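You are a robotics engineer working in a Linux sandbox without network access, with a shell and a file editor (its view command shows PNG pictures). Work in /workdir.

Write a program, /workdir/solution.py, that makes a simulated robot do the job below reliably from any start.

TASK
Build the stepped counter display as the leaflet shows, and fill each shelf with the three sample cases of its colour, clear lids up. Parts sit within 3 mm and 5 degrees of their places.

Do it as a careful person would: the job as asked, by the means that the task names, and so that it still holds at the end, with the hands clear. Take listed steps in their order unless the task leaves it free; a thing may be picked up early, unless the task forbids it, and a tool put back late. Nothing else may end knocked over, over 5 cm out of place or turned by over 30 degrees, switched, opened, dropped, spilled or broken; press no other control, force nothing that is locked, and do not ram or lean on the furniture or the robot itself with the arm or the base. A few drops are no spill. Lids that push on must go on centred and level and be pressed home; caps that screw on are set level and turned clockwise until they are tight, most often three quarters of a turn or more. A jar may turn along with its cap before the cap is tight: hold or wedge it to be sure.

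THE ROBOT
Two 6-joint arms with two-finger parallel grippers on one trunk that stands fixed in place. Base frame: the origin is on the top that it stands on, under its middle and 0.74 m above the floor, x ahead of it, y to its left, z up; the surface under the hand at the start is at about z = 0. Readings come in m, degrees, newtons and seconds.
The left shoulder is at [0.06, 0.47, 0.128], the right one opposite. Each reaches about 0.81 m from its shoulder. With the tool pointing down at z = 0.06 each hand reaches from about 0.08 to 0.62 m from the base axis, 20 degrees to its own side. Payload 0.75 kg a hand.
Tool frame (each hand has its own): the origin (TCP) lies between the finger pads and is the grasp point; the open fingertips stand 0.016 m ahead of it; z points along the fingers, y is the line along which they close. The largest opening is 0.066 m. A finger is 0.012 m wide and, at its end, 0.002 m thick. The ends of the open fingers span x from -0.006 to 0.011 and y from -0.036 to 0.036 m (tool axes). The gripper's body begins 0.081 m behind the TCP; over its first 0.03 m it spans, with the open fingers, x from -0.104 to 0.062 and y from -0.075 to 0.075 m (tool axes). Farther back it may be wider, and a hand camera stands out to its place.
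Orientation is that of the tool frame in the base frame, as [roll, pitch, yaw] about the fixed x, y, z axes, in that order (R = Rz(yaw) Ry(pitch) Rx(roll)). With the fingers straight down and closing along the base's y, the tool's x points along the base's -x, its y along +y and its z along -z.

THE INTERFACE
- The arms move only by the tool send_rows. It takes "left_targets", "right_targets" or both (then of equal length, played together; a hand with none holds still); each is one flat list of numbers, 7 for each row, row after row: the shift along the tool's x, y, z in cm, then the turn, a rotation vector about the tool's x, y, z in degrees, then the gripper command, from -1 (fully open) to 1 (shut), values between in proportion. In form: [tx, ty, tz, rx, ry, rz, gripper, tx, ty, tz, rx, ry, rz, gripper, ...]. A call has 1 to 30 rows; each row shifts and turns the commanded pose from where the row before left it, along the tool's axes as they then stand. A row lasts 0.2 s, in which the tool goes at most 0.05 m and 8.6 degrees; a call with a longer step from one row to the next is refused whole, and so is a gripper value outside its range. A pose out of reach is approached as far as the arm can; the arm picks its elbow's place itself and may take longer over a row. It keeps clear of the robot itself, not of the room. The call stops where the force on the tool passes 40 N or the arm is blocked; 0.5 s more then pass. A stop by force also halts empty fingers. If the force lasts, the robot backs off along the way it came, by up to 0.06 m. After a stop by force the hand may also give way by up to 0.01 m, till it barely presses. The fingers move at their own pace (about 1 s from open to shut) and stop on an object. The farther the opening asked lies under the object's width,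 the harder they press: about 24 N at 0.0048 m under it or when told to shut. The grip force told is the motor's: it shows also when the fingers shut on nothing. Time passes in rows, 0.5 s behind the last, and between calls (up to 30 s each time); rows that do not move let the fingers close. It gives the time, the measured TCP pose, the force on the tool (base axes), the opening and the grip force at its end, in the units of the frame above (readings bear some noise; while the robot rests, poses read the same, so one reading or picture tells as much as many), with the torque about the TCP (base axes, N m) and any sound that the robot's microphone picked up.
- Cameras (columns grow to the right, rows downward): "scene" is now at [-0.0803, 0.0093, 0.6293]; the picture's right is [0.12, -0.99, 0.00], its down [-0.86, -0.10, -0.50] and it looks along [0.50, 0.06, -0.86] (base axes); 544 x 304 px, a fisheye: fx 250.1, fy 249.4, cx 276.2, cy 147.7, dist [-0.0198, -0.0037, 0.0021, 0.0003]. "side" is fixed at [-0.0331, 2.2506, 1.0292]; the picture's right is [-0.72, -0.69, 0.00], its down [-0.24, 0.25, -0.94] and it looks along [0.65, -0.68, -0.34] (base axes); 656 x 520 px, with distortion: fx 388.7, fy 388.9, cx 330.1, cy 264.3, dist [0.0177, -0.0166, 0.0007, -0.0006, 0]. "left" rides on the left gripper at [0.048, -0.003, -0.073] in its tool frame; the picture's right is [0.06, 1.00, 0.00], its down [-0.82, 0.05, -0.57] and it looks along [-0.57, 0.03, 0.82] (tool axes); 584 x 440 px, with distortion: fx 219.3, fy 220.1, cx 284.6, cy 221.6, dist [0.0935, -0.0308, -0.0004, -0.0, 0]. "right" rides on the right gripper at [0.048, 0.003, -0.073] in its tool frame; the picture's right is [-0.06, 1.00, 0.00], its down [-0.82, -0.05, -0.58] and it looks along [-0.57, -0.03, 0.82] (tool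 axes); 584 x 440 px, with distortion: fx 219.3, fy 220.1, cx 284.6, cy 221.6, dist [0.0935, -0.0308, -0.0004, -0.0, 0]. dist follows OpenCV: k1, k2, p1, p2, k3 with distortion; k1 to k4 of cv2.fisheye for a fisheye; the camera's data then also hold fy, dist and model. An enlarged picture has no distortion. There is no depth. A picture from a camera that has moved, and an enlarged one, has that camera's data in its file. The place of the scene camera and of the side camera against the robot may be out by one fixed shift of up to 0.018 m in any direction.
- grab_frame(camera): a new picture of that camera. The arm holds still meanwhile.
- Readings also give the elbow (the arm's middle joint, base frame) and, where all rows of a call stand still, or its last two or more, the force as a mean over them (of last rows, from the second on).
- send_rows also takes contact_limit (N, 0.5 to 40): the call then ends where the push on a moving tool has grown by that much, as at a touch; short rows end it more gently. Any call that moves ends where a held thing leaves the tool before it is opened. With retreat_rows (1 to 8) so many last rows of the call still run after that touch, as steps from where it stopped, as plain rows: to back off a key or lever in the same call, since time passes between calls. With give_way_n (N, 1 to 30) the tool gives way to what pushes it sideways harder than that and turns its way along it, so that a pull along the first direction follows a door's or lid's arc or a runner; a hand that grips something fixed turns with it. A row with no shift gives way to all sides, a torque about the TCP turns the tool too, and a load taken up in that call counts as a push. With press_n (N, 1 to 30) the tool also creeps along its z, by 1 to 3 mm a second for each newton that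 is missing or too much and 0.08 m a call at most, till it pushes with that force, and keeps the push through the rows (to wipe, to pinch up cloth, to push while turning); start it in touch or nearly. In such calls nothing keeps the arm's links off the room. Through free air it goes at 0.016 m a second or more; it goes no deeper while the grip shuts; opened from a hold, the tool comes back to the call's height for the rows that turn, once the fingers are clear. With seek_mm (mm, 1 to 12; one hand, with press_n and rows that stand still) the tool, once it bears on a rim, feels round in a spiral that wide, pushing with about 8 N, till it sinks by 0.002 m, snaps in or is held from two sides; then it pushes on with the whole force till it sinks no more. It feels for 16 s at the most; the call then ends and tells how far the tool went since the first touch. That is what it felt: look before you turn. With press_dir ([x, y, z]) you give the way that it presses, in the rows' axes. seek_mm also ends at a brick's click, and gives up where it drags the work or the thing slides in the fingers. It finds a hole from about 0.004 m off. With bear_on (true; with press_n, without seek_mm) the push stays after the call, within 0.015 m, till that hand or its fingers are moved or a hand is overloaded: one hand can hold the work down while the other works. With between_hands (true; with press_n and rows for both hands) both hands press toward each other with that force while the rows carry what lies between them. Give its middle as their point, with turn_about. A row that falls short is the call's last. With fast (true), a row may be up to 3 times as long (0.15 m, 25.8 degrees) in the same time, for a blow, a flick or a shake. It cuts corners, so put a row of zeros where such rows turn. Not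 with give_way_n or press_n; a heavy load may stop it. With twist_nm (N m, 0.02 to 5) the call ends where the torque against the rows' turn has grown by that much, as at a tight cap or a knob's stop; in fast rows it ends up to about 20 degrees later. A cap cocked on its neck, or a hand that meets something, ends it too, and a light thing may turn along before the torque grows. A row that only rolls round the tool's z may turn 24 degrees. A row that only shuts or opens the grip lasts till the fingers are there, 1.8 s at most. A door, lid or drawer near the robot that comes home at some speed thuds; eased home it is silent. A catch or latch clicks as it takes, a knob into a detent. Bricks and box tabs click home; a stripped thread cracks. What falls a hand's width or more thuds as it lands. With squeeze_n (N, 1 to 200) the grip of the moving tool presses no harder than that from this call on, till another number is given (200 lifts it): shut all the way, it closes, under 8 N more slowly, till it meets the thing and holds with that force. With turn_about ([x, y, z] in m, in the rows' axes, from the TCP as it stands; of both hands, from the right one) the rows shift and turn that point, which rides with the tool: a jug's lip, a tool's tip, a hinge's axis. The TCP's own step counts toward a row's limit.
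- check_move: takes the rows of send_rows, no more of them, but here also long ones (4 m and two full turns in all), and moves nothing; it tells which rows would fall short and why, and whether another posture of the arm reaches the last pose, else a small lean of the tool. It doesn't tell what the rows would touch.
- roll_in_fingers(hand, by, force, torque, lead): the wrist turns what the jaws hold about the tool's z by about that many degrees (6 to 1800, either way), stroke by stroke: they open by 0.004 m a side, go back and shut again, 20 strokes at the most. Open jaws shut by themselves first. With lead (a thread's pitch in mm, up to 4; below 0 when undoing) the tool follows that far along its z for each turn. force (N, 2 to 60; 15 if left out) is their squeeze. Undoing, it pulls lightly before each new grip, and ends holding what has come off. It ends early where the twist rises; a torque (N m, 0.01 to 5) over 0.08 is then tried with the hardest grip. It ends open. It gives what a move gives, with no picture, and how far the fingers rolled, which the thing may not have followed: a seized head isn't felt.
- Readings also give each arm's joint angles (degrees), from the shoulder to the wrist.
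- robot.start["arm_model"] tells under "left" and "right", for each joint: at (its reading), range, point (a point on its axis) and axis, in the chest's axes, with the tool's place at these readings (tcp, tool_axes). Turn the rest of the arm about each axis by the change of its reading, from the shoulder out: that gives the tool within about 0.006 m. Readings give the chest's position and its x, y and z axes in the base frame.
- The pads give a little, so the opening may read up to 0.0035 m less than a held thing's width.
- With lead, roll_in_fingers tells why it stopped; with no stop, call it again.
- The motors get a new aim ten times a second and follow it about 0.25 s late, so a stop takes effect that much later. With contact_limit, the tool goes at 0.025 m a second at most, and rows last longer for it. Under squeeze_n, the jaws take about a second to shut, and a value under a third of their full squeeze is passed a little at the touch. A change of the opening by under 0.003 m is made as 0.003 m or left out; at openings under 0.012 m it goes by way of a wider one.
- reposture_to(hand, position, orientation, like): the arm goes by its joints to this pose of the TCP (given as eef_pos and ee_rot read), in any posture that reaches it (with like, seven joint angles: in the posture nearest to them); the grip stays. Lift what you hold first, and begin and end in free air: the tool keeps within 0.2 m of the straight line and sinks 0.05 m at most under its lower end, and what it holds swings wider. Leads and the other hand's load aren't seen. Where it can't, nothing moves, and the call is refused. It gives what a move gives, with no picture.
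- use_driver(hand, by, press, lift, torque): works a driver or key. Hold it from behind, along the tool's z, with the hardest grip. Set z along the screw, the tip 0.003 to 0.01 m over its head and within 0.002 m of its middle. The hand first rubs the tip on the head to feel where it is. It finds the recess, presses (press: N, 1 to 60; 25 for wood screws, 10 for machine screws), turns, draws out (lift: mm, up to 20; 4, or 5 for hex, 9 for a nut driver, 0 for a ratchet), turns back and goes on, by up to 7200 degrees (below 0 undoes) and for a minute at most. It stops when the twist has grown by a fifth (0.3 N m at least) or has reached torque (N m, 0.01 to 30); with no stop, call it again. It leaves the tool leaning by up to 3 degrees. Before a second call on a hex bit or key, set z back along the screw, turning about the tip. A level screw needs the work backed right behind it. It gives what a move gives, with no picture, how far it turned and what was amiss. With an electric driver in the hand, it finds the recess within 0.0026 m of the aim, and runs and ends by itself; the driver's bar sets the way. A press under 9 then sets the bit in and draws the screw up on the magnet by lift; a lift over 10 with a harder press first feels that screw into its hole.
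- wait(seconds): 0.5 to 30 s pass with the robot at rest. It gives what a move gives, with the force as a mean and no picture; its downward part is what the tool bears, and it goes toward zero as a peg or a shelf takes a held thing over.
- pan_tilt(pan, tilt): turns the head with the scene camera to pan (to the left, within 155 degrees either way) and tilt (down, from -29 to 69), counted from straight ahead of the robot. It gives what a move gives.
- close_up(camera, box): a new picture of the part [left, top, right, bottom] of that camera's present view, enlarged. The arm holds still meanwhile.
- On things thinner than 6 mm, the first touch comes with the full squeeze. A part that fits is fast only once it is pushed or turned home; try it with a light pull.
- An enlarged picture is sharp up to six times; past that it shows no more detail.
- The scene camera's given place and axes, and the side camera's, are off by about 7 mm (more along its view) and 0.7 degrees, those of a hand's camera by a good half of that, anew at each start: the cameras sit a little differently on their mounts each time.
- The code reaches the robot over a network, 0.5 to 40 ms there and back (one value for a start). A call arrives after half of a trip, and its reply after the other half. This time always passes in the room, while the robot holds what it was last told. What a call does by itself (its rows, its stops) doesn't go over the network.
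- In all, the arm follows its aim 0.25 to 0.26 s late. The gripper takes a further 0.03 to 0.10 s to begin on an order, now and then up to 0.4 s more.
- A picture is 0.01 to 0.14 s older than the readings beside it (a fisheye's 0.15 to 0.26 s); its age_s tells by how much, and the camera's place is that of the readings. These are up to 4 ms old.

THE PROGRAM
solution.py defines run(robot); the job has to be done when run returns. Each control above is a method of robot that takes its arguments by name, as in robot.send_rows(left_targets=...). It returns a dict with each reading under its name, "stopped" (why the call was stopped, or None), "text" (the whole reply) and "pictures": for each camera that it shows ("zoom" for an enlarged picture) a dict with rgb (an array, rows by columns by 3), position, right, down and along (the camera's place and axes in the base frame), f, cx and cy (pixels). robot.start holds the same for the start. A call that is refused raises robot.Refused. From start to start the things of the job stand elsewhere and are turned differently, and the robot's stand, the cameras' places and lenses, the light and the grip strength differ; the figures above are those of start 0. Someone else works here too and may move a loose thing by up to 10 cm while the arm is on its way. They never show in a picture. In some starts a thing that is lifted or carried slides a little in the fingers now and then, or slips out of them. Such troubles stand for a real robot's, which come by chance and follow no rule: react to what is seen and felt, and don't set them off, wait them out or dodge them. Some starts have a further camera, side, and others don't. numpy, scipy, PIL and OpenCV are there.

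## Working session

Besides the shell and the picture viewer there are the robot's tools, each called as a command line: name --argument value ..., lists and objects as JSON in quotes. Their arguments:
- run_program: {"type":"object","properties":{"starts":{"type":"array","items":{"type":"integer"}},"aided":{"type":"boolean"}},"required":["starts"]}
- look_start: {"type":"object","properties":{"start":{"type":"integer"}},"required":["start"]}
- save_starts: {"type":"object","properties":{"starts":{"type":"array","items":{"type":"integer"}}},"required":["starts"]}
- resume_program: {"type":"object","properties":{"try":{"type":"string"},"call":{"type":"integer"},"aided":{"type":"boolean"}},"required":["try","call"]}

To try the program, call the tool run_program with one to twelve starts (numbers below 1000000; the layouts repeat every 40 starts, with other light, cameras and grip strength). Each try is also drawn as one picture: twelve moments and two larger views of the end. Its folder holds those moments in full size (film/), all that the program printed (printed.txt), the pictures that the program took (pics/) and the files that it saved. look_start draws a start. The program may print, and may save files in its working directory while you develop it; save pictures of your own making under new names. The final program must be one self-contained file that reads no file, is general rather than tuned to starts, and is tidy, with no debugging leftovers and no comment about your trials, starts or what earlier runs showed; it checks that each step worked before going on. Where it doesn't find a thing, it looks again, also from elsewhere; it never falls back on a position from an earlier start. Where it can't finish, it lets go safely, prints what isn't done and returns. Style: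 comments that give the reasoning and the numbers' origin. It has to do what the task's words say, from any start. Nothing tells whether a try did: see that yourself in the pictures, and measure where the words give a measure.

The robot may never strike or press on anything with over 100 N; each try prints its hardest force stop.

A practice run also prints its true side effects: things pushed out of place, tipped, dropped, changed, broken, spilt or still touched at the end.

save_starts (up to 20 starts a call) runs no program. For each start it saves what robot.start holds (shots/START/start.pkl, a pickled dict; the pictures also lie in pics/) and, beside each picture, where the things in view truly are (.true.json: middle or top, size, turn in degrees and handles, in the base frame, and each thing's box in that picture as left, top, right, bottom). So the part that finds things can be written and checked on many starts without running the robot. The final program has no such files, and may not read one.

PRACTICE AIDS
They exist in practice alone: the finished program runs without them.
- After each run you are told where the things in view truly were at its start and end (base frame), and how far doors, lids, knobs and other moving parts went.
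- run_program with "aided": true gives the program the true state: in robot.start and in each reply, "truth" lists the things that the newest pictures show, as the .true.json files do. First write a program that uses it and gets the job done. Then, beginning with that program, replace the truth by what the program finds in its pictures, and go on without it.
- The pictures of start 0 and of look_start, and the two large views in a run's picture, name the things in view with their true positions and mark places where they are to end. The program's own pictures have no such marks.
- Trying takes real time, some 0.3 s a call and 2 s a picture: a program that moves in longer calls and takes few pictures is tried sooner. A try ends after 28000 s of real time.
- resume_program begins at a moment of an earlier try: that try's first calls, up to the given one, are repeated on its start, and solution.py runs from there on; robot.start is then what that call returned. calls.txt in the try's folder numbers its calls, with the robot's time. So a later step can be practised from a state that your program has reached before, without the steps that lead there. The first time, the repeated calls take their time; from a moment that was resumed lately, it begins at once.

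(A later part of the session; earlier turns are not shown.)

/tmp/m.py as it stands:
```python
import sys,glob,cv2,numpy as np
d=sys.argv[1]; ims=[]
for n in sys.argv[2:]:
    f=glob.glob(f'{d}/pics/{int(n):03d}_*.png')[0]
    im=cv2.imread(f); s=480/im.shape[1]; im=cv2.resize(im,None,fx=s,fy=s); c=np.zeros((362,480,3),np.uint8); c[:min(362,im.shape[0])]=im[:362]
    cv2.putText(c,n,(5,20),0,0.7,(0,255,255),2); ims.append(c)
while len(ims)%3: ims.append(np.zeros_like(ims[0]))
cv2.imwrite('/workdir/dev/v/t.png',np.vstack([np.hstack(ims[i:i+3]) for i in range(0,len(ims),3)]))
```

View /workdir/dev/v/slips.png

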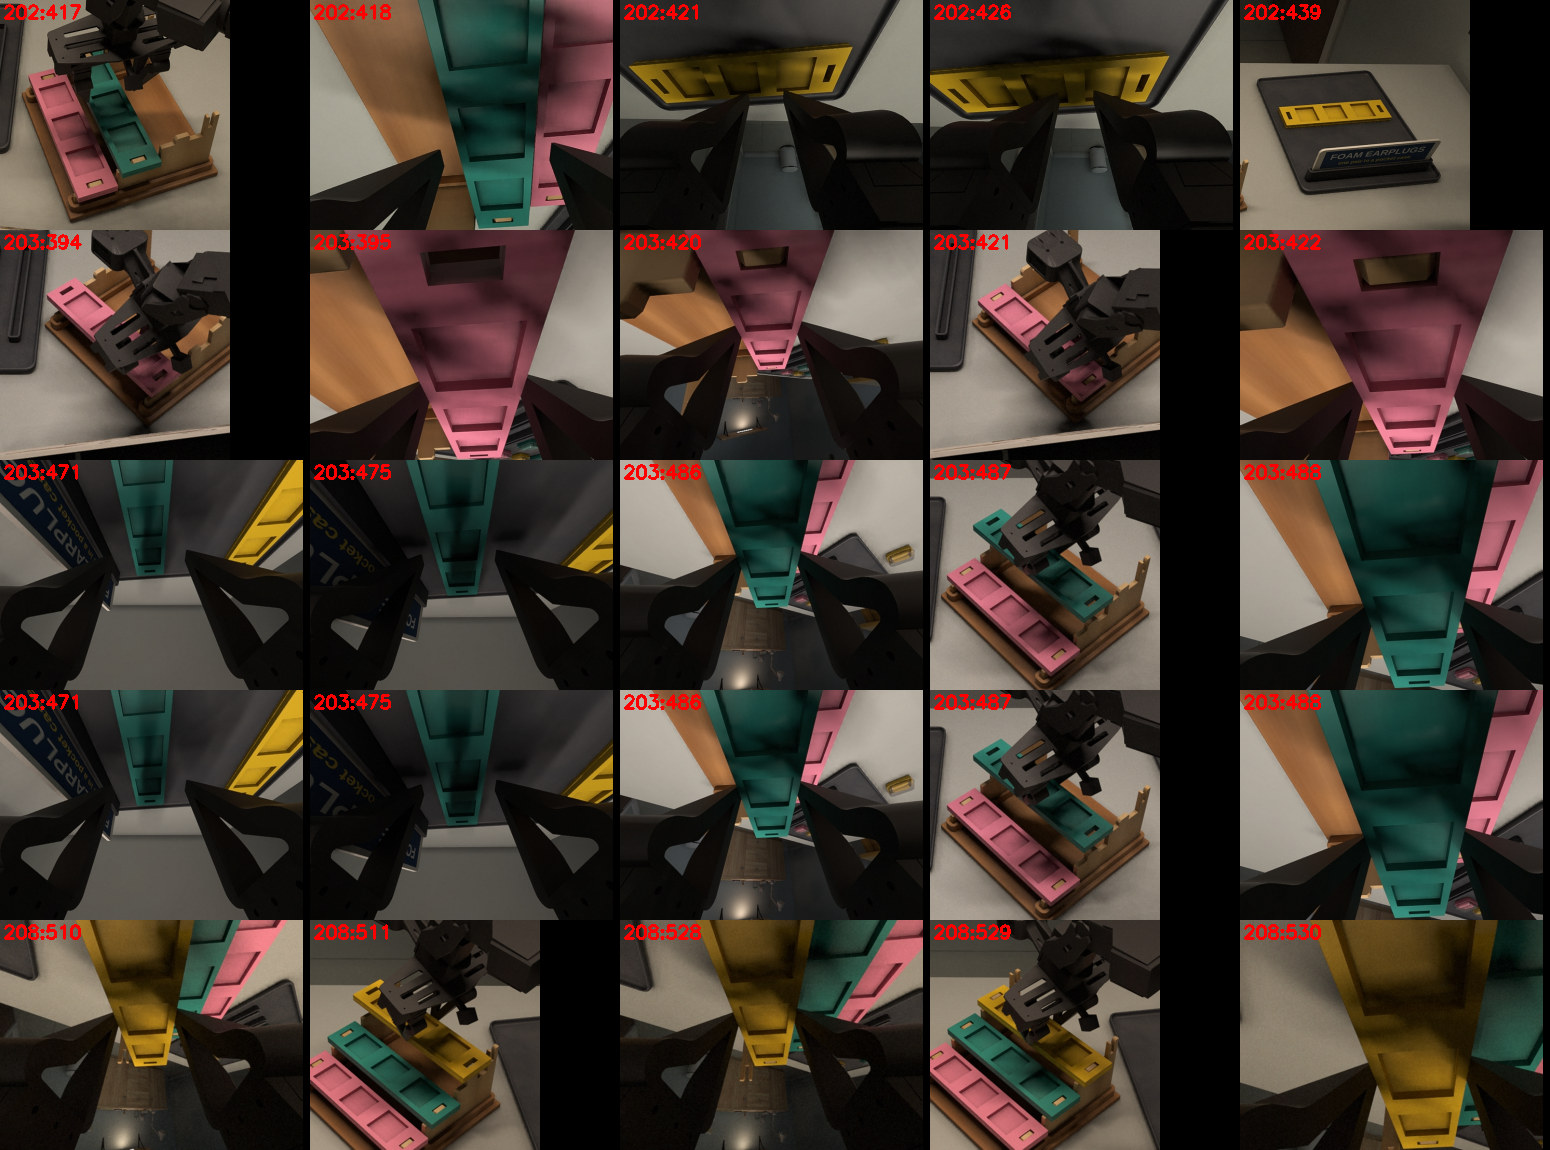

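run_program --starts '[212,213,214,215,216,217,218,219]'

```text
start 212: the program ran to its end; ended at 1083 s after 981 calls; force stops 0; side effects: none; picture: runs/085_start212/film.png
truly, at the start (base frame, m): display plinth middle [0.554, -0.078, 0.011], turned -110.0 degrees; stepped cheek middle [0.53, 0.137, 0.055], turned 90.0 degrees; stepped cheek middle [0.53, 0.185, 0.055], turned 90.0 degrees; display shelf middle [0.547, -0.365, 0.009], turned 95.0 degrees; sample case middle [0.521, 0.378, 0.013], turned 175.0 degrees; sample case middle [0.595, 0.293, 0.013], turned 78.0 degrees; sample case middle [0.44, 0.367, 0.013], turned -69.0 degrees; display shelf middle [0.473, -0.371, 0.009], turned 95.0 degrees; sample case middle [0.605, 0.355, 0.013], turned 93.0 degrees; sample case middle [0.455, 0.235, 0.013], turned 93.0 degrees; sample case middle [0.608, 0.235, 0.013], turned 0.0 degrees; display shelf middle [0.621, -0.359, 0.009], turned 95.0 degrees; sample case middle [0.455, 0.295, 0.013], turned 98.0 degrees; sample case middle [0.365, 0.279, 0.009], turned 119.0 degrees; sample case middle [0.516, 0.311, 0.013], turned -14.0 degrees; header sign middle [0.412, -0.376, 0.042], turned 95.0 degrees
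truly, at the end (base frame, m): display plinth middle [0.437, -0.042, 0.011], turned 41.0 degrees; stepped cheek middle [0.371, -0.1, 0.06], turned -139.0 degrees; stepped cheek middle [0.504, 0.015, 0.06], turned -139.0 degrees; display shelf middle [0.399, 0.003, 0.038], turned 41.0 degrees; sample case middle [0.358, -0.033, 0.046], turned -140.0 degrees; sample case middle [0.399, 0.002, 0.046], turned 130.0 degrees; sample case middle [0.441, 0.038, 0.046], turned 41.0 degrees; display shelf middle [0.433, -0.037, 0.06], turned 41.0 degrees; sample case middle [0.473, -0.002, 0.068], turned 131.0 degrees; sample case middle [0.392, -0.073, 0.068], turned -139.0 degrees; sample case middle [0.433, -0.037, 0.068], turned -49.0 degrees; display shelf middle [0.466, -0.076, 0.082], turned 41.0 degrees; sample case middle [0.426, -0.113, 0.09], turned 131.0 degrees; sample case middle [0.507, -0.042, 0.09], turned 41.0 degrees; sample case middle [0.467, -0.077, 0.09], turned 40.0 degrees; header sign middle [0.488, -0.101, 0.119], turned 41.0 degrees
The display is built and filled.

start 213: the program ran to its end; ended at 1271 s after 1253 calls; force stops 0; side effects: none; picture: runs/085_start213/film.png
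truly, at the start (base frame, m): display plinth middle [0.52, 0.037, 0.011], turned 82.0 degrees; stepped cheek middle [0.521, 0.204, 0.055], turned 90.0 degrees; stepped cheek middle [0.521, 0.252, 0.055], turned 90.0 degrees; display shelf middle [0.54, -0.243, 0.009], turned 98.0 degrees; sample case middle [0.522, 0.362, 0.013], turned 83.0 degrees; sample case middle [0.597, 0.301, 0.013], turned 83.0 degrees; sample case middle [0.408, 0.365, 0.013], turned 40.0 degrees; display shelf middle [0.467, -0.254, 0.009], turned 98.0 degrees; sample case middle [0.579, 0.422, 0.013], turned -3.0 degrees; sample case middle [0.408, 0.299, 0.013], turned 92.0 degrees; sample case middle [0.522, 0.302, 0.013], turned 98.0 degrees; display shelf middle [0.613, -0.232, 0.009], turned 98.0 degrees; sample case middle [0.467, 0.335, 0.013], turned 92.0 degrees; sample case middle [0.485, 0.414, 0.013], turned -86.0 degrees; sample case middle [0.597, 0.361, 0.013], turned 88.0 degrees; header sign middle [0.405, -0.263, 0.042], turned 98.0 degrees
truly, at the end (base frame, m): display plinth middle [0.459, 0.022, 0.011], turned -129.0 degrees; stepped cheek middle [0.515, 0.09, 0.06], turned -129.0 degrees; stepped cheek middle [0.403, -0.046, 0.06], turned -129.0 degrees; display shelf middle [0.412, 0.06, 0.038], turned -129.0 degrees; sample case middle [0.522, 0.362, 0.013], turned 83.0 degrees; sample case middle [0.597, 0.301, 0.013], turned 83.0 degrees; sample case middle [0.408, 0.365, 0.013], turned 40.0 degrees; display shelf middle [0.453, 0.027, 0.06], turned 50.0 degrees; sample case middle [0.579, 0.422, 0.013], turned -3.0 degrees; sample case middle [0.408, 0.299, 0.013], turned 92.0 degrees; sample case middle [0.522, 0.302, 0.013], turned 98.0 degrees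; display shelf middle [0.595, -0.317, 0.013], turned 91.0 degrees; sample case middle [0.467, 0.335, 0.013], turned 92.0 degrees; sample case middle [0.485, 0.414, 0.013], turned -86.0 degrees; sample case middle [0.597, 0.361, 0.013], turned 88.0 degrees; header sign middle [0.379, -0.302, 0.042], turned 91.0 degrees
Trying again: the shelf has been moved
Trying again: the shelf has turned too far in the fingers
Trying again: the shelf is not where it was
Trying again: the shelf is not where it was
Trying again: the shelf has turned too far in the fingers
Trying again: the shelf has turned too far in the fingers
Trying again: the shelf has turned too far in the fingers
Trying again: no hand can bring the yellow shelf to its place
Trying again: no hand can bring the yellow shelf to its place
Trying again: no hand can bring the yellow shelf to its place
Trying again: no hand can bring the yellow shelf to its place
Giving up: no hand can bring the yellow shelf to its place
Not in place: yellow shelf, pink case, pink case, pink case, teal case, teal case, teal case, yellow case, yellow case, yellow case, blue header

start 214: the program ran to its end; ended at 1105 s after 1070 calls; force stops 0; side effects: none; picture: runs/085_start214/film.png
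truly, at the start (base frame, m): display plinth middle [0.577, -0.034, 0.011], turned -91.0 degrees; stepped cheek middle [0.53, 0.137, 0.055], turned 90.0 degrees; stepped cheek middle [0.53, 0.185, 0.055], turned 90.0 degrees; display shelf middle [0.56, -0.34, 0.009], turned 96.0 degrees; sample case middle [0.53, 0.295, 0.013], turned 83.0 degrees; sample case middle [0.616, 0.235, 0.013], turned 146.0 degrees; sample case middle [0.46, 0.374, 0.013], turned -143.0 degrees; display shelf middle [0.487, -0.347, 0.009], turned 96.0 degrees; sample case middle [0.475, 0.309, 0.013], turned -10.0 degrees; sample case middle [0.589, 0.299, 0.013], turned -43.0 degrees; sample case middle [0.53, 0.235, 0.013], turned 98.0 degrees; display shelf middle [0.634, -0.332, 0.009], turned 96.0 degrees; sample case middle [0.362, 0.261, 0.009], turned 99.0 degrees; sample case middle [0.363, 0.369, 0.009], turned 112.0 degrees; sample case middle [0.603, 0.369, 0.013], turned 113.0 degrees; header sign middle [0.425, -0.354, 0.042], turned 96.0 degrees
truly, at the end (base frame, m): display plinth middle [0.465, -0.036, 0.011], turned 41.0 degrees; stepped cheek middle [0.399, -0.095, 0.06], turned -139.0 degrees; stepped cheek middle [0.531, 0.022, 0.06], turned -139.0 degrees; display shelf middle [0.425, 0.008, 0.038], turned 41.0 degrees; sample case middle [0.384, -0.028, 0.046], turned 42.0 degrees; sample case middle [0.425, 0.009, 0.046], turned 131.0 degrees; sample case middle [0.466, 0.043, 0.046], turned -138.0 degrees; display shelf middle [0.46, -0.031, 0.06], turned 41.0 degrees; sample case middle [0.5, 0.005, 0.068], turned 40.0 degrees; sample case middle [0.419, -0.066, 0.068], turned -48.0 degrees; sample case middle [0.46, -0.031, 0.068], turned 131.0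 degrees; display shelf middle [0.495, -0.07, 0.082], turned -139.0 degrees; sample case middle [0.454, -0.106, 0.09], turned -139.0 degrees; sample case middle [0.535, -0.035, 0.09], turned 41.0 degrees; sample case middle [0.494, -0.07, 0.09], turned 131.0 degrees; header sign middle [0.516, -0.094, 0.119], turned 42.0 degrees
The display is built and filled.

start 215: the program ran to its end; ended at 1112 s after 1016 calls; force stops 0; side effects: none; picture: runs/085_start215/film.png
truly, at the start (base frame, m): display plinth middle [0.513, -0.042, 0.011], turned 73.0 degrees; stepped cheek middle [0.53, 0.137, 0.055], turned 90.0 degrees; stepped cheek middle [0.53, 0.185, 0.055], turned 90.0 degrees; display shelf middle [0.555, -0.342, 0.009], turned 84.0 degrees; sample case middle [0.53, 0.295, 0.013], turned 83.0 degrees; sample case middle [0.605, 0.235, 0.013], turned 83.0 degrees; sample case middle [0.363, 0.249, 0.009], turned 43.0 degrees; display shelf middle [0.481, -0.334, 0.009], turned 84.0 degrees; sample case middle [0.36, 0.315, 0.009], turned 157.0 degrees; sample case middle [0.455, 0.235, 0.013], turned 93.0 degrees; sample case middle [0.53, 0.235, 0.013], turned 98.0 degrees; display shelf middle [0.629, -0.35, 0.009], turned 84.0 degrees; sample case middle [0.455, 0.295, 0.013], turned 98.0 degrees; sample case middle [0.538, 0.376, 0.013], turned -2.0 degrees; sample case middle [0.605, 0.295, 0.013], turned 88.0 degrees; header sign middle [0.42, -0.327, 0.042], turned 84.0 degrees
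truly, at the end (base frame, m): display plinth middle [0.442, -0.036, 0.011], turned -150.0 degrees; stepped cheek middle [0.366, -0.081, 0.06], turned -150.0 degrees; stepped cheek middle [0.519, 0.007, 0.06], turned -150.0 degrees; display shelf middle [0.412, 0.015, 0.038], turned 30.0 degrees; sample case middle [0.365, -0.012, 0.046], turned 120.0 degrees; sample case middle [0.46, 0.041, 0.046], turned 30.0 degrees; sample case middle [0.413, 0.014, 0.046], turned 30.0 degrees; display shelf middle [0.439, -0.03, 0.06], turned 30.0 degrees; sample case middle [0.44, -0.03, 0.068], turned 30.0 degrees; sample case middle [0.393, -0.057, 0.068], turned -150.0 degrees; sample case middle [0.486, -0.004, 0.068], turned 120.0 degrees; display shelf middle [0.465, -0.075, 0.082], turned 30.0 degrees; sample case middle [0.512, -0.049, 0.09], turned 120.0 degrees; sample case middle [0.418, -0.102, 0.09], turned 30.0 degrees; sample case middle [0.465, -0.076, 0.09], turned 120.0 degrees; header sign middle [0.481, -0.103, 0.119], turned -150.0 degrees
Trying again: the left arm stopped: stopped in row 7 (left hand): the held thing left the tool; the commanded pose is now the measured one
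The display is built and filled.

start 216: the program ran to its end; ended at 1104 s after 1095 calls; force stops 0; side effects: none; picture: runs/085_start216/film.png
truly, at the start (base frame, m): display plinth middle [0.563, -0.059, 0.011], turned 169.0 degrees; stepped cheek middle [0.53, 0.137, 0.055], turned 90.0 degrees; stepped cheek middle [0.53, 0.185, 0.055], turned 90.0 degrees; display shelf middle [0.527, -0.35, 0.009], turned 78.0 degrees; sample case middle [0.546, 0.297, 0.013], turned -89.0 degrees; sample case middle [0.605, 0.235, 0.013], turned 83.0 degrees; sample case middle [0.47, 0.343, 0.013], turned 104.0 degrees; display shelf middle [0.454, -0.335, 0.009], turned 78.0 degrees; sample case middle [0.36, 0.324, 0.009], turned -150.0 degrees; sample case middle [0.455, 0.235, 0.013], turned 93.0 degrees; sample case middle [0.53, 0.235, 0.013], turned 98.0 degrees; display shelf middle [0.599, -0.365, 0.009], turned 78.0 degrees; sample case middle [0.612, 0.375, 0.013], turned -29.0 degrees; sample case middle [0.53, 0.355, 0.013], turned 88.0 degrees; sample case middle [0.605, 0.295, 0.013], turned 88.0 degrees; header sign middle [0.394, -0.322, 0.042], turned 78.0 degrees
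truly, at the end (base frame, m): display plinth middle [0.444, -0.043, 0.011], turned 29.0 degrees; stepped cheek middle [0.522, -0.001, 0.06], turned -151.0 degrees; stepped cheek middle [0.368, -0.086, 0.06], turned -151.0 degrees; display shelf middle [0.416, 0.008, 0.038], turned 29.0 degrees; sample case middle [0.464, 0.034, 0.046], turned -61.0 degrees; sample case middle [0.417, 0.008, 0.046], turned 30.0 degrees; sample case middle [0.369, -0.019, 0.046], turned -151.0 degrees; display shelf middle [0.441, -0.036, 0.06], turned 29.0 degrees; sample case middle [0.489, -0.01, 0.068], turned -61.0 degrees; sample case middle [0.395, -0.063, 0.068], turned -151.0 degrees; sample case middle [0.442, -0.037, 0.068], turned 119.0 degrees; display shelf middle [0.467, -0.082, 0.082], turned 29.0 degrees; sample case middle [0.514, -0.057, 0.09], turned -151.0 degrees; sample case middle [0.42, -0.109, 0.09], turned 119.0 degrees; sample case middle [0.468, -0.082, 0.09], turned 119.0 degrees; header sign middle [0.483, -0.111, 0.119], turned -151.0 degrees
The display is built and filled.

start 217: the program ran to its end; ended at 1087 s after 1012 calls; force stops 0; side effects: none; picture: runs/085_start217/film.png
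truly, at the start (base frame, m): display plinth middle [0.544, -0.079, 0.011], turned 148.0 degrees; stepped cheek middle [0.53, 0.137, 0.055], turned 90.0 degrees; stepped cheek middle [0.53, 0.185, 0.055], turned 90.0 degrees; display shelf middle [0.552, -0.372, 0.009], turned 82.0 degrees; sample case middle [0.53, 0.295, 0.013], turned 83.0 degrees; sample case middle [0.605, 0.235, 0.013], turned 83.0 degrees; sample case middle [0.476, 0.374, 0.013], turned 106.0 degrees; display shelf middle [0.479, -0.362, 0.009], turned 82.0 degrees; sample case middle [0.61, 0.377, 0.013], turned -76.0 degrees; sample case middle [0.455, 0.235, 0.013], turned 93.0 degrees; sample case middle [0.428, 0.297, 0.013], turned -21.0 degrees; display shelf middle [0.626, -0.382, 0.009], turned 82.0 degrees; sample case middle [0.364, 0.257, 0.009], turned 131.0 degrees; sample case middle [0.53, 0.355, 0.013], turned 88.0 degrees; sample case middle [0.605, 0.295, 0.013], turned 88.0 degrees; header sign middle [0.418, -0.353, 0.042], turned 82.0 degrees
truly, at the end (base frame, m): display plinth middle [0.436, -0.038, 0.011], turned 41.0 degrees; stepped cheek middle [0.503, 0.019, 0.06], turned -139.0 degrees; stepped cheek middle [0.369, -0.096, 0.06], turned -139.0 degrees; display shelf middle [0.397, 0.007, 0.038], turned -140.0 degrees; sample case middle [0.356, -0.028, 0.046], turned 131.0 degrees; sample case middle [0.397, 0.007, 0.046], turned 40.0 degrees; sample case middle [0.439, 0.042, 0.046], turned 131.0 degrees; display shelf middle [0.431, -0.033, 0.06], turned -140.0 degrees; sample case middle [0.473, 0.002, 0.068], turned -50.0 degrees; sample case middle [0.431, -0.032, 0.068], turned 130.0 degrees; sample case middle [0.39, -0.067, 0.068], turned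 40.0 degrees; display shelf middle [0.465, -0.072, 0.082], turned -140.0 degrees; sample case middle [0.465, -0.072, 0.09], turned 40.0 degrees; sample case middle [0.506, -0.037, 0.09], turned 130.0 degrees; sample case middle [0.424, -0.107, 0.09], turned 130.0 degrees; header sign middle [0.487, -0.097, 0.119], turned -139.0 degrees
The display is built and filled.

start 218: the program ran to its end; ended at 1348 s after 1183 calls; force stops 0; side effects: none; picture: runs/085_start218/film.png
truly, at the start (base frame, m): display plinth middle [0.51, -0.041, 0.011], turned 159.0 degrees; stepped cheek middle [0.53, 0.137, 0.055], turned 90.0 degrees; stepped cheek middle [0.53, 0.185, 0.055], turned 90.0 degrees; display shelf middle [0.57, -0.35, 0.009], turned 76.0 degrees; sample case middle [0.543, 0.272, 0.013], turned 140.0 degrees; sample case middle [0.605, 0.235, 0.013], turned 83.0 degrees; sample case middle [0.474, 0.349, 0.013], turned 34.0 degrees; display shelf middle [0.498, -0.331, 0.009], turned 76.0 degrees; sample case middle [0.605, 0.355, 0.013], turned 93.0 degrees; sample case middle [0.42, 0.221, 0.013], turned 177.0 degrees; sample case middle [0.367, 0.353, 0.009], turned 67.0 degrees; display shelf middle [0.641, -0.368, 0.009], turned 76.0 degrees; sample case middle [0.414, 0.293, 0.013], turned 83.0 degrees; sample case middle [0.53, 0.355, 0.013], turned 88.0 degrees; sample case middle [0.605, 0.295, 0.013], turned 88.0 degrees; header sign middle [0.438, -0.316, 0.042], turned 76.0 degrees
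truly, at the end (base frame, m): display plinth middle [0.47, -0.037, 0.011], turned 40.0 degrees; stepped cheek middle [0.403, -0.094, 0.06], turned -140.0 degrees; stepped cheek middle [0.538, 0.02, 0.06], turned -140.0 degrees; display shelf middle [0.432, 0.008, 0.038], turned 40.0 degrees; sample case middle [0.474, 0.044, 0.046], turned -140.0 degrees; sample case middle [0.433, 0.008, 0.046], turned 41.0 degrees; sample case middle [0.392, -0.027, 0.046], turned 130.0 degrees; display shelf middle [0.465, -0.031, 0.06], turned 40.0 degrees; sample case middle [0.424, -0.066, 0.068], turned 130.0 degrees; sample case middle [0.506, 0.005, 0.068], turned 130.0 degrees; sample case middle [0.465, -0.03, 0.068], turned 40.0 degrees; display shelf middle [0.5, -0.071, 0.082], turned 40.0 degrees; sample case middle [0.5, -0.071, 0.09], turned 130.0 degrees; sample case middle [0.459, -0.106, 0.09], turned 130.0 degrees; sample case middle [0.542, -0.036, 0.09], turned 130.0 degrees; header sign middle [0.52, -0.097, 0.119], turned -140.0 degrees
Trying again: the right arm stopped: stopped in row 22 (right hand): the held thing left the tool; the commanded pose is now the measured one
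The display is built and filled.

start 219: the program ran to its end; ended at 1163 s after 1056 calls; force stops 0; side effects: none; picture: runs/085_start219/film.png
truly, at the start (base frame, m): display plinth middle [0.5, -0.035, 0.011], turned 90.0 degrees; stepped cheek middle [0.543, 0.129, 0.055], turned 91.0 degrees; stepped cheek middle [0.542, 0.177, 0.055], turned 91.0 degrees; display shelf middle [0.566, -0.286, 0.009], turned 86.0 degrees; sample case middle [0.361, 0.23, 0.009], turned -145.0 degrees; sample case middle [0.616, 0.229, 0.013], turned 84.0 degrees; sample case middle [0.446, 0.311, 0.013], turned 14.0 degrees; display shelf middle [0.492, -0.281, 0.009], turned 86.0 degrees; sample case middle [0.613, 0.349, 0.013], turned 94.0 degrees; sample case middle [0.466, 0.225, 0.013], turned 94.0 degrees; sample case middle [0.541, 0.227, 0.013], turned 99.0 degrees; display shelf middle [0.64, -0.292, 0.009], turned 86.0 degrees; sample case middle [0.368, 0.334, 0.009], turned -9.0 degrees; sample case middle [0.538, 0.347, 0.013], turned 89.0 degrees; sample case middle [0.615, 0.289, 0.013], turned 89.0 degrees; header sign middle [0.431, -0.276, 0.042], turned 86.0 degrees
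truly, at the end (base frame, m): display plinth middle [0.416, -0.005, 0.011], turned -119.0 degrees; stepped cheek middle [0.374, -0.082, 0.06], turned -119.0 degrees; stepped cheek middle [0.459, 0.072, 0.06], turned -119.0 degrees; display shelf middle [0.364, 0.024, 0.038], turned 61.0 degrees; sample case middle [0.338, -0.023, 0.046], turned -29.0 degrees; sample case middle [0.364, 0.023, 0.046], turned 61.0 degrees; sample case middle [0.39, 0.071, 0.046], turned 151.0 degrees; display shelf middle [0.409, -0.001, 0.06], turned -119.0 degrees; sample case middle [0.383, -0.048, 0.068], turned 61.0 degrees; sample case middle [0.435, 0.046, 0.068], turned -30.0 degrees; sample case middle [0.409, -0.002, 0.068], turned 151.0 degrees; display shelf middle [0.455, -0.027, 0.082], turned 61.0 degrees; sample case middle [0.429, -0.074, 0.09], turned 61.0 degrees; sample case middle [0.481, 0.02, 0.09], turned 150.0 degrees; sample case middle [0.454, -0.027, 0.09], turned 61.0 degrees; header sign middle [0.484, -0.042, 0.119], turned -119.0 degrees
Trying again: the plinth has been moved
Trying again: the cheek has been moved
Trying again: the case is not where it was
The display is built and filled.
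```

View /workdir/runs/085_start213/film.png

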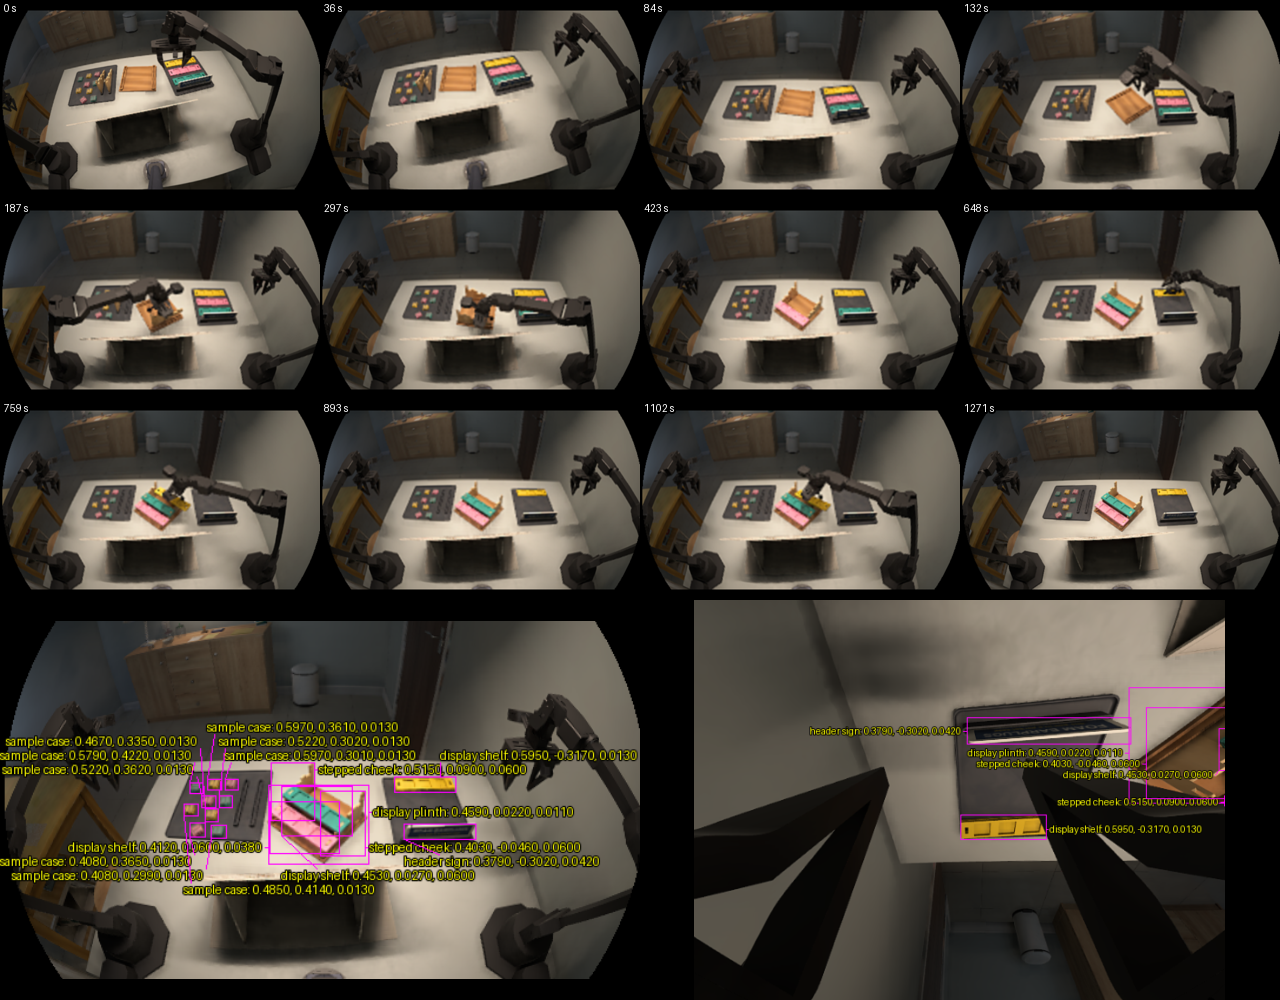

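```bash
cd /workdir/runs/085_start213; ls pics/*.png | sed 's/pics\///; s/.png//' | awk -F_ '$1>330' | sort -n | tr '\n' ' '; grep -n "def " /workdir/src/g_plan.py /workdir/src/h_work.py /workdir/src/i_build.py | sed 's/.*src\///'
```

```text
347_zoom 348_zoom 349_zoom 354_zoom 355_zoom 356_zoom 359_zoom 367_zoom 368_zoom 369_zoom 370_zoom 371_zoom 372_zoom 373_zoom 374_zoom 375_zoom 378_zoom 382_zoom 392_zoom 393_zoom 394_zoom 401_zoom 402_zoom 403_zoom 419_zoom 420_zoom 421_zoom 426_zoom 427_zoom 428_zoom 431_zoom 436_zoom 448_zoom 449_zoom 450_zoom 457_zoom 458_zoom 459_zoom 477_zoom 478_zoom 479_zoom 487_zoom 488_zoom 489_zoom 508_zoom 509_zoom 510_zoom 518_zoom 519_zoom 520_zoom 539_zoom 540_zoom 541_zoom 549_zoom 550_zoom 551_zoom 571_zoom 572_zoom 573_zoom 581_zoom 582_zoom 586_zoom 587_zoom 598_zoom 599_zoom 606_zoom 607_zoom 621_zoom 622_zoom 631_zoom 632_zoom 633_zoom 634_zoom 635_zoom 636_zoom 637_zoom 638_zoom 642_zoom 645_zoom 656_zoom 657_zoom 658_zoom 661_zoom 662_zoom 663_zoom 679_zoom 680_zoom 681_zoom 687_zoom 688_zoom 689_zoom 711_zoom 712_zoom 713_zoom 721_zoom 722_zoom 723_zoom 739_zoom 740_zoom 741_zoom 747_zoom 748_zoom 749_zoom 771_zoom 772_zoom 773_zoom 777_zoom 778_zoom 779_zoom 795_zoom 796_zoom 797_zoom 804_zoom 805_zoom 806_zoom 807_zoom 808_zoom 809_zoom 810_zoom 813_zoom 814_zoom 815_zoom 821_zoom 822_zoom 823_zoom 824_zoom 825_zoom 826_zoom 827_zoom 830_zoom 831_zoom 832_zoom 873_zoom 874_zoom 875_zoom 876_zoom 877_zoom 878_zoom 879_zoom 881_zoom 885_zoom 889_zoom 899_zoom 900_zoom 901_zoom 905_zoom 906_zoom 907_zoom 922_zoom 923_zoom 924_zoom 931_zoom 932_zoom 933_zoom 954_zoom 955_zoom 956_zoom 962_zoom 963_zoom 964_zoom 985_zoom 986_zoom 987_zoom 995_zoom 996_zoom 1001_zoom 1002_zoom 1025_zoom 1026_zoom 1034_zoom 1035_zoom 1036_zoom 1037_zoom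 1038_zoom 1039_zoom 1040_zoom 1041_zoom 1046_zoom 1050_zoom 1059_zoom 1060_zoom 1061_zoom 1064_zoom 1065_zoom 1066_zoom 1082_zoom 1083_zoom 1084_zoom 1090_zoom 1091_zoom 1092_zoom 1112_zoom 1113_zoom 1114_zoom 1118_zoom 1119_zoom 1120_zoom 1136_zoom 1137_zoom 1138_zoom 1142_zoom 1143_zoom 1144_zoom 1160_zoom 1161_zoom 1162_zoom 1171_zoom 1172_zoom 1176_zoom 1177_zoom 1187_zoom 1188_zoom 1195_zoom 1196_zoom 1205_zoom 1206_zoom 1213_zoom 1214_zoom 1231_zoom 1232_zoom 1240_zoom 1241_zoom 1242_zoom 1243_zoom 1244_zoom 1245_zoom 1246_zoom 1247_zoom 1253_zoom 1254_zoom 1255_zoom 1256_zoom 1257_zoom 1258_zoom 1259_zoom 1260_zoom 1261_zoom 1262_zoom 1263_zoom 1264_zoom 1265_zoom 1266_zoom 1267_zoom 1268_zoom 1273_zoom 1274_zoom 1275_zoom 1276_zoom 1277_zoom 1278_zoom 1279_zoom 1280_zoom 1281_zoom 1282_zoom 1283_zoom 1284_zoom 1285_zoom 1286_zoom 1287_zoom 1288_zoom 1293_zoom 1294_zoom 1295_zoom 1296_zoom 1297_zoom 1298_zoom 1299_zoom 1300_zoom 1301_zoom 1302_zoom 1303_zoom 1304_zoom 1305_zoom 1306_zoom 1307_zoom 1308_zoom g_plan.py:6:def holds(tips, headings, leans, dip=0, extra=0.03):
g_plan.py:15:def tipped(shape, hold, angle):
g_plan.py:70:    def __init__(self, robot):
g_plan.py:74:    def freshness(self, T):
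g_plan.py:78:    def other(self, arm):
g_plan.py:81:    def bulky(self, arm):
g_plan.py:85:    def parts(self, but=None):
g_plan.py:88:    def ease(self, arm, T, opening, parts=None):
g_plan.py:98:    def choose(self, arm, thing, seat):
g_plan.py:124:    def free_places(self, part):
g_plan.py:136:    def best_rescue(self, part):
g_plan.py:160:    def load_of(self, arm):
g_plan.py:163:    def hover_over(self, arm, T, least=30):
g_plan.py:171:    def lookouts(self, arm, point, distances=(0.15, 0.19)):
g_plan.py:181:    def route(self, arm, goal):
g_plan.py:200:    def plinth_room(self, T):
g_plan.py:205:    def reach_slack(self, T, for_cheeks):
g_plan.py:209:    def stand_merit(self, T, for_cheeks):
g_plan.py:214:    def best_stand(self, for_cheeks):
g_plan.py:227:    def plinth_way(self, goal, turn):
g_plan.py:244:    def best_stroke(self, thing, way):
g_plan.py:265:    def plinth_turn(self, goal, period):
g_plan.py:277:    def shelf_way(self, shelf):
g_plan.py:279:        def free(T, x, y):
g_plan.py:282:        def merit(T):
g_plan.py:295:    def best_push(self, easel, far):
h_work.py:7:    def wake(self):
h_work.py:14:    def travel(self, arm, goal):
h_work.py:21:    def park(self):
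h_work.py:26:    def tray_at(self, point):
h_work.py:30:    def sight_in(self, arm, attempt):
h_work.py:37:    def look(self, arm, target, first=False, site=None):
h_work.py:62:        def hunt(node, doubt, *sights, good=0.0, wider=1.0):
h_work.py:71:        def fit_all():
h_work.py:74:        def hunt_held(views):
h_work.py:111:    def come_to(self, arm, thing, hold, opening):
h_work.py:113:        def look(first):
h_work.py:139:    def take(self, arm, thing, hold, opening, width):
h_work.py:151:    def slide(self, thing, way):
h_work.py:178:    def fetch(self, arm, thing, hold, opening, width):
h_work.py:188:    def lower(self, arm, aim, depth):
h_work.py:204:    def insert(self, arm, base, seat):
h_work.py:213:        def aim(height=0, along=0, tilt=0):
h_work.py:216:        def hand_for(T):
h_work.py:219:        def look(first=False):
h_work.py:223:        def entry(height):
h_work.py:252:    def let_go(self, arm, T, base):
h_work.py:261:    def put_back(self, arm):
h_work.py:274:    def lay_down(self, arm, hold, opening, place, angle):
h_work.py:295:    def inspect(self, arm, part, base, seat, first=False):
i_build.py:7:    def __init__(self, robot):
i_build.py:13:    def places(self):
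i_build.py:25:    def make_room(self):
i_build.py:54:    def stand_plinth(self, for_cheeks):
i_build.py:76:    def shift_shelf(self, shelf):
i_build.py:83:    def look_out(self, point, distances, attempt):
i_build.py:91:    def second_look(self, part, base, seat):
i_build.py:96:    def locate(self, last):
i_build.py:98:        def around(T, by):
i_build.py:133:    def rescue(self, part):
i_build.py:145:    def pick(self, name, colour, seat):
i_build.py:161:    def fill(self, name, colour, base, seat):
i_build.py:186:    def search(self, name, colour):
i_build.py:201:    def step(self):
i_build.py:223:    def lose(self, part):
i_build.py:229:    def clear_hands(self, put_back):
i_build.py:247:    def recover(self, trouble):
i_build.py:269:    def build(self):
i_build.py:289:    def checkpoint(self):
i_build.py:292:    def finish(self):
i_build.py:305:def run(robot):
```

```bash
cd /workdir/runs; python3 /tmp/m.py 085_start213 631 632 633 634 642 645 656 657 661 679 680 687; cat /workdir/src/h_work.py | sed -n 30,330p
```

```text
    def sight_in(self, arm, attempt):
        """A hand's first look is at the many parts on a tray, as its bias may be as much as 3 cm."""
        tray = self.tray_at(arm.parking[:3, 3])
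        lookouts = self.lookouts(arm, tray.T[:3, 3]) or [arm.parking]
        self.travel(arm, lookouts[3 * attempt % len(lookouts)])
        self.look(arm, tray, True)

    def look(self, arm, target, first=False, site=None):
        """Measures the hand, and what it holds, against the target and the things round it.

        first: the hand has come a long way, so its bias is known only roughly. site: points to enlarge. On
        the display the scene camera enlarges them too: it sees them from the side, which the hand's cannot.
        """
        arm.note(self.robot.wait(seconds=0.5))
        blockers = self.blockers()
        held = [arm.held] if arm.held else []
        reach = target.shape.radius + (0.15 if first else 0.05)
        around = [thing for thing in self.things if (thing.colour or thing.name == 'tray') and not thing.rides_on(arm.hand)
                  and gap(thing.T, target.T)[0] * MM < reach + max(thing.shape.radius, 0.08)]
        own, others = [self.hand_view(arm)], []
        found = []  # DBG
        if site is not None:
            if target.rides_on(self.plinth):
                others.append(self.scene_view(site, least=90))
                around = [thing for thing in around if thing.rides_on(self.plinth)]
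            own.append(self.hand_view(arm, site))
        free = {thing: self.settle(thing) for thing in around}
        free[arm.hand] = arm.bias.doubt(arm.reading.T) if first else spread(2, 0.8)
        unsure = [thing for thing in around if thing.askew]
        sure = [thing for thing in around if not thing.askew]
        group = [target] + [thing for thing in sure if thing.rides_on(target) or target.name == 'tray']

        def hunt(node, doubt, *sights, good=0.0, wider=1.0):
            """Hunts for one pose; up to twice more, ever wider, while what is found is not good."""
            for _ in range(3):
                fit = Fit([(view, bodies) for views, bodies in sights for view in views], {node: doubt}, blockers).hunt()
                found.append(fit.results)  # DBG
                if fit.refine().quality() >= good:
                    return
                doubt = doubt * wider

        def fit_all():
            return Fit([(view, around + held) for view in own + others], free, blockers).refine()

        def hunt_held(views):
            hunt(arm.pads, free[arm.pads], (views, held), good=CLEAR[arm.held.name] + 0.1, wider=(2, 1, 2, 1, 2, 1))

        # The hand's camera sees the header edge-on, where a wrong pose may show more edge than the right one.
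        # So it is hunted in the scene camera's picture, after the hand has been placed.
        edge_on = self.named('header') if others else []
        if others:
            hunt(self.plinth, spread((4, 4, 0.2), (0.05, 0.05, 1.5)), (others, sure))
        if held:
            # A held thing can slide along the pads and turn between them, but no more.
            arm.pads.local = from_step(to_step(arm.pads.local) * (1, 0, 1, 0, 1, 0))
            free[arm.pads] = spread((3, 0.25, 3), (0.4, 4, 0.4))
            if arm.held not in edge_on:
                hunt_held(own)
        hunt(arm.hand, free[arm.hand], (own[:1], sure), (others, held), good=0.5, wider=1.5)
        if arm.held in edge_on:
            free[arm.pads] = spread((6, 0.25, 6), (0.4, 4, 0.4))  # its print repeats its outline 10 mm farther in
            hunt_held(others)
        for thing in unsure:
            hunt(thing, free[thing], (others if thing in edge_on else own + others, [thing]))
        fit = fit_all()
        if fit.quality(*group) < CLEAR[target.name] + 0.05 and target.parent is None:
            hunt(target, spread((8, 8, 0.2), (0.05, 0.05, 6)), (own + others, group))
            fit = fit_all()
        log(f'look {arm.name} {target.name} q{fit.quality(*group):.2f} all{fit.quality():.2f}', found,
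            f'held{fit.quality(arm.held):.2f}' if arm.held else '', 'by',
            show(inv(arm.bias.true(arm.reading.T)) @ arm.hand.T), show(arm.pads.local @ pose(-TIP)) if arm.held else '')
        self.last_fit = fit  # DBG
        for bodies in [group] + [held] * len(held):
            if fit.quality(*bodies) < CLEAR[bodies[0].name]:
                raise Lost(bodies[0])
        log('  lid', round(self.lid_merit(target, own[-1:] + others), 2)) if target.name == 'case' else 0  # DBG
        if self.lid_merit(target, own[-1:] + others) < 0.5:
            raise Lost(target)
        arm.remember_bias()
        return fit

    def come_to(self, arm, thing, hold, opening):
        """Brings the open fingers round a thing."""
        def look(first):
            small = thing.name == 'case' or thing.askew
            stood, hand = thing.T, arm.hand.T
            self.look(arm, thing, first, carry(thing.T, 1.5 * thing.shape.corners) if small else None)
            # After the first look the hand's place is known to 4 mm; if it seems to jump, the thing has. The
            # fingers may have no room where it is now, so the grasp has to be planned anew.
            if gap(stood, thing.T)[0] + gap(hand, arm.hand.T)[0] * (not first) > 12:
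                raise Trouble(f'the {thing.name} has been moved')

        arm.asked = opening
        # From low down the camera sees little of the plinth but one straight ridge, which leaves the pose open.
        self.travel(arm, self.hover_over(arm, thing.T @ hold, 100 if thing is self.plinth else 30))
        look(True)
        above = carry(thing.T, thing.shape.corners)[:, 2].max() - carry(thing.T @ hold, TIP)[2]
        across = (thing.T @ hold)[:3, 1]
        up = unit(UP - across * across[2])  # along the pads, also where the thing lies tilted
        near = shifted(thing.T @ hold, up * (min(above, 0.012) + 0.012))
        arm.descend(near)
        arm.steer(near, 1.5, 1.0)
        look(False)
        arm.steer(shifted(thing.T @ hold, up * 0.008), 1.0, 1.5, 3)
        arm.steer(thing.T @ hold, 1.0, 2.5, 3)
        if thing.name in ('shelf', 'plinth'):  # they are so low that each millimetre of the hold counts
            self.lower(arm, thing.T @ hold, 2)
        log('at', thing.name, show(inv(thing.T @ hold) @ arm.hand.T))

    def take(self, arm, thing, hold, opening, width):
        self.tried.append(thing.T @ hold)
        self.come_to(arm, thing, hold, opening)
        if gap(arm.hand.T, thing.T @ hold)[0] > 5:
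            raise Trouble(f'the fingers do not get round the {thing.name}')
        arm.grip(0)
        log('opening', arm.opening)
        arm.width = next(filter(arm.feels, np.ravel(width)), None)
        if not arm.width:
            arm.grip(opening)
            raise Trouble(f'the fingers missed the {thing.name}')

    def slide(self, thing, way):
        """Slides a thing along its way as far as one hold allows."""
        arm, hold, count = self.best_stroke(thing, way)
        if not count:
            raise Trouble(f'no hand can slide the {thing.name}')
        log('stroke', arm.name, show(hold), count, len(way) - 1)
        width, (opening,), _ = SLIDES[thing.name]
        self.take(arm, thing, hold, opening, width)
        lead = np.zeros(6)
        try:
            for first in range(1, count + 1, 2):
                hands = [T @ hold for T in way[first:count + 1][:2]]
                arm.follow(hands, lead, step_mm=8)
                # The soft joints trail under the friction; the next move leads by as much.
                lead = (lead + 0.7 * (arm.joints_for(hands[-1]) - arm.motors.joints(arm.reading.T))).clip(-4, 4)
                log('  drag', show(inv(hands[-1]) @ arm.hand.T), lead.round(1), arm.opening)
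        finally:
            arm.relax()
            thing.local = arm.hand.T @ inv(hold)
            thing.local = self.levelled(thing)
            arm.grip(opening)
            arm.rise(30)
        self.park()
        self.views = []
        if not self.refind(thing, 0.02):
            raise Lost(thing)

    def fetch(self, arm, thing, hold, opening, width):
        self.take(arm, thing, hold, opening, width)
        # The pads have centred the thing and set it square to them; along them it stays as it stood.
        seen = to_step(inv(thing.T @ hold) @ arm.hand.T) * (1, 0, 1, 0, 1, 0)
        arm.origin, arm.pads.local = (thing.T, thing.parent), pose(TIP)
        thing.put(arm.hand.T @ inv(hold @ from_step(seen)), arm.pads)
        arm.held = thing
        arm.rise(35)
        log('lifted', arm.opening, show(thing.T))

    def lower(self, arm, aim, depth):
        """Lowers the held part, or the empty hand, till it is at the aim or rests on something, which it can from depth on."""
        part, stalled = arm.held or arm.hand, 0
        height = (part.T[2, 3] - aim[2, 3]) / MM
        track = []  # DBG
        # The shoulder sticks and slips: the hand may stand still for 4 mm of command, after a rise for 18. On a
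        # part that rests, 7 mm push with 3 N.
        while stalled < 7 and height > 0.8:
            miss = (aim[:3, 3] - part.T[:3, 3]) * (1, 1, 0) / MM
            arm.push(0.7 * unit(miss) * max(norm(miss) - 0.3, 0) * (stalled < 4) - 2 * UP)
            sunk = height - (part.T[2, 3] - aim[2, 3]) / MM
            height -= sunk
            stalled = max(0, stalled + (1.8 if height < depth + 2 else 0.5) - sunk)
            track.append(show(inv(aim) @ part.T)[:3])  # DBG
        log('  lower', *track[-7:])

    def insert(self, arm, base, seat):
        """Sets the held part on its seat, given in the frame of the base."""
        part, depth = arm.held, DEPTHS[arm.held.name]
        # A shelf's seat is 2 mm from the riser behind it, so it keeps off till it is lower than the riser's top.
        aside = 5 * (part.name == 'shelf')
        # A cheek is only 0.8 mm shorter than its groove. Its tall end dips in first, well inside, and is drawn
        # against the groove's end; that brings the other end over its place.
        tilt, inside, dip = (-3, 3.5, 4.5) if part.name == 'cheek' else (0, 0, 0)

        def aim(height=0, along=0, tilt=0):
            return shifted(base.T @ seat @ pose((along * MM, 0, 0), rot('y', tilt)), UP * height * MM)

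        def hand_for(T):
            return T @ inv(part.T) @ arm.hand.T

        def look(first=False):
            self.look(arm, base, first, np.r_[carry(aim(), part.shape.corners), carry(part.T, part.shape.corners)])
            log('  seen', show(inv(aim()) @ part.T))

        def entry(height):
            return shifted(aim(depth + dip + height, inside, tilt), base.T[:3, 0] * aside * MM * (height > 6))

        self.travel(arm, self.hover_over(arm, hand_for(shifted(entry(9), -UP * (depth + 9) * MM))))
        look(True)
        for attempt in range(10):
            if self.ease(arm, hand_for(aim()), arm.width, []) < -0.3:
                raise BadHold(f'the {part.name} has turned too far in the fingers')
            arm.descend(hand_for(entry(9)))
            arm.steer(entry(9), 1.5, 0.5, 4, body=part)
            look()
            arm.steer(entry(6), 0.5, 0.6, 4, body=part, upright=0.15)
            if tilt:
                self.lower(arm, aim(6, inside, tilt), depth + dip - 6)
                arm.push(-aim()[:3, 0] * (inside + 3), 2)
                corner = aim() @ pose((-86 * MM, 0, 0))
                arm.line(corner @ pose(turn=rot('y', -tilt)) @ inv(corner) @ arm.command, 1.5)
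                log('  hooked', show(inv(aim()) @ part.T))
            self.lower(arm, aim(0, tilt / 3), depth)
            look()
            height = (carry(part.T, part.shape.corners) - carry(aim(), part.shape.corners))[:, 2] / MM
            # The fingers may rest on the rim, and then the part is never nearer than this; it drops the rest of the way.
            if height.max() < min(depth - 3, 7) + 0.6 * min(attempt, 3):
                return
            arm.rise(max(depth + dip + 12 - height.min(), 10))
            if height.min() > depth + dip + 8:
                raise BadHold(f'something lies under the {part.name}')
        raise BadHold(f'the {part.name} does not go in')

    def let_go(self, arm, T, base):
        """Leaves the held part, which should come to rest at T, on the base (None: on the table or a tray)."""
        part = arm.held
        arm.relax()
        arm.grip(GRIPS[part.name][1][-1])
        part.put(T, base)
        part.seat = arm.held = None
        arm.rise(25)

    def put_back(self, arm):
        """Sets the held part down where it was taken: by sight if that works, else by feel."""
        part, (T, base) = arm.held, arm.origin
        landmark = base or self.tray_at(T[:3, 3])
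        try:
            self.insert(arm, landmark, inv(landmark.T) @ T)
        except Trouble:
            self.travel(arm, self.hover_over(arm, T @ inv(part.T) @ arm.hand.T, 50))
            with suppress(Trouble):  # a stop by force: the part rests on something
                arm.steer(shifted(T, UP * 0.045), 0.7, 0.7, 4, body=part)
                self.lower(arm, T, 25)
        self.let_go(arm, T, base)

    def lay_down(self, arm, hold, opening, place, angle):
        """Sets a fallen part down on a free place, tipped by that angle, and lets it come down from there."""
        part = arm.held
        touch = place @ tipped(part.shape, hold, angle)
        self.travel(arm, self.hover_over(arm, touch @ inv(part.T) @ arm.hand.T))
        arm.steer(shifted(touch, UP * 0.02), 2, 2, body=part)
        self.lower(arm, touch, 15)
        log('touch', show(inv(touch) @ part.T), arm.opening)
        if 45 < angle < 90:
            # With its far end on the ground, the shelf turns between the pads while the hand sinks along its arc.
            pinch = pose(TIP - (0, 0, 0.004))
            arm.follow([pose((place @ tipped(part.shape, hold, left) @ hold @ pinch)[:3, 3],
                             (place @ tipped(part.shape, hold, angle + 0.4 * (angle - left)) @ hold)[:3, :3]) @ inv(pinch)
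                        for left in np.linspace(angle, 4, 12)], step_mm=8)
            log('laid', arm.opening)
        arm.relax()
        arm.grip(opening)
        part.put(place @ tipped(part.shape, hold, angle * (angle >= 90)), self.tray_at(place[:3, 3]))
        arm.held = None
        arm.follow([arm.hand.T @ pose((0, 0, -0.025))], step_mm=7)

    def inspect(self, arm, part, base, seat, first=False):
        """Looks closely at a part on the display; if it sits on its seat, that is noted."""
        self.look(arm, part, first, carry(part.T, part.shape.corners))
        seat = min((seat @ turn for turn in part.shape.alike), key=lambda T: gap(base.T @ T, part.T)[1])
        miss = (carry(inv(base.T @ seat) @ part.T, part.shape.middle) - part.shape.middle) / MM
        turn = gap(base.T @ seat, part.T)[1]
        log('PLACED', part.name, part.colour, miss.round(1), round(turn, 1))
        # A part is either in its recess, with a millimetre's play, or on the rim, 6 mm or more higher. It cannot be
        # lower than its seat; a fit that says so has slipped.
        if norm(miss[:2]) < 10:
            part.put(shifted(part.T, UP * max(-miss[2], 0) * MM), base)
        if norm(miss[:2]) < 3.5 and miss[2] < 2.3 and turn < 3.5:
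            part.seat = part.local = seat
        return part.seat is not None
```

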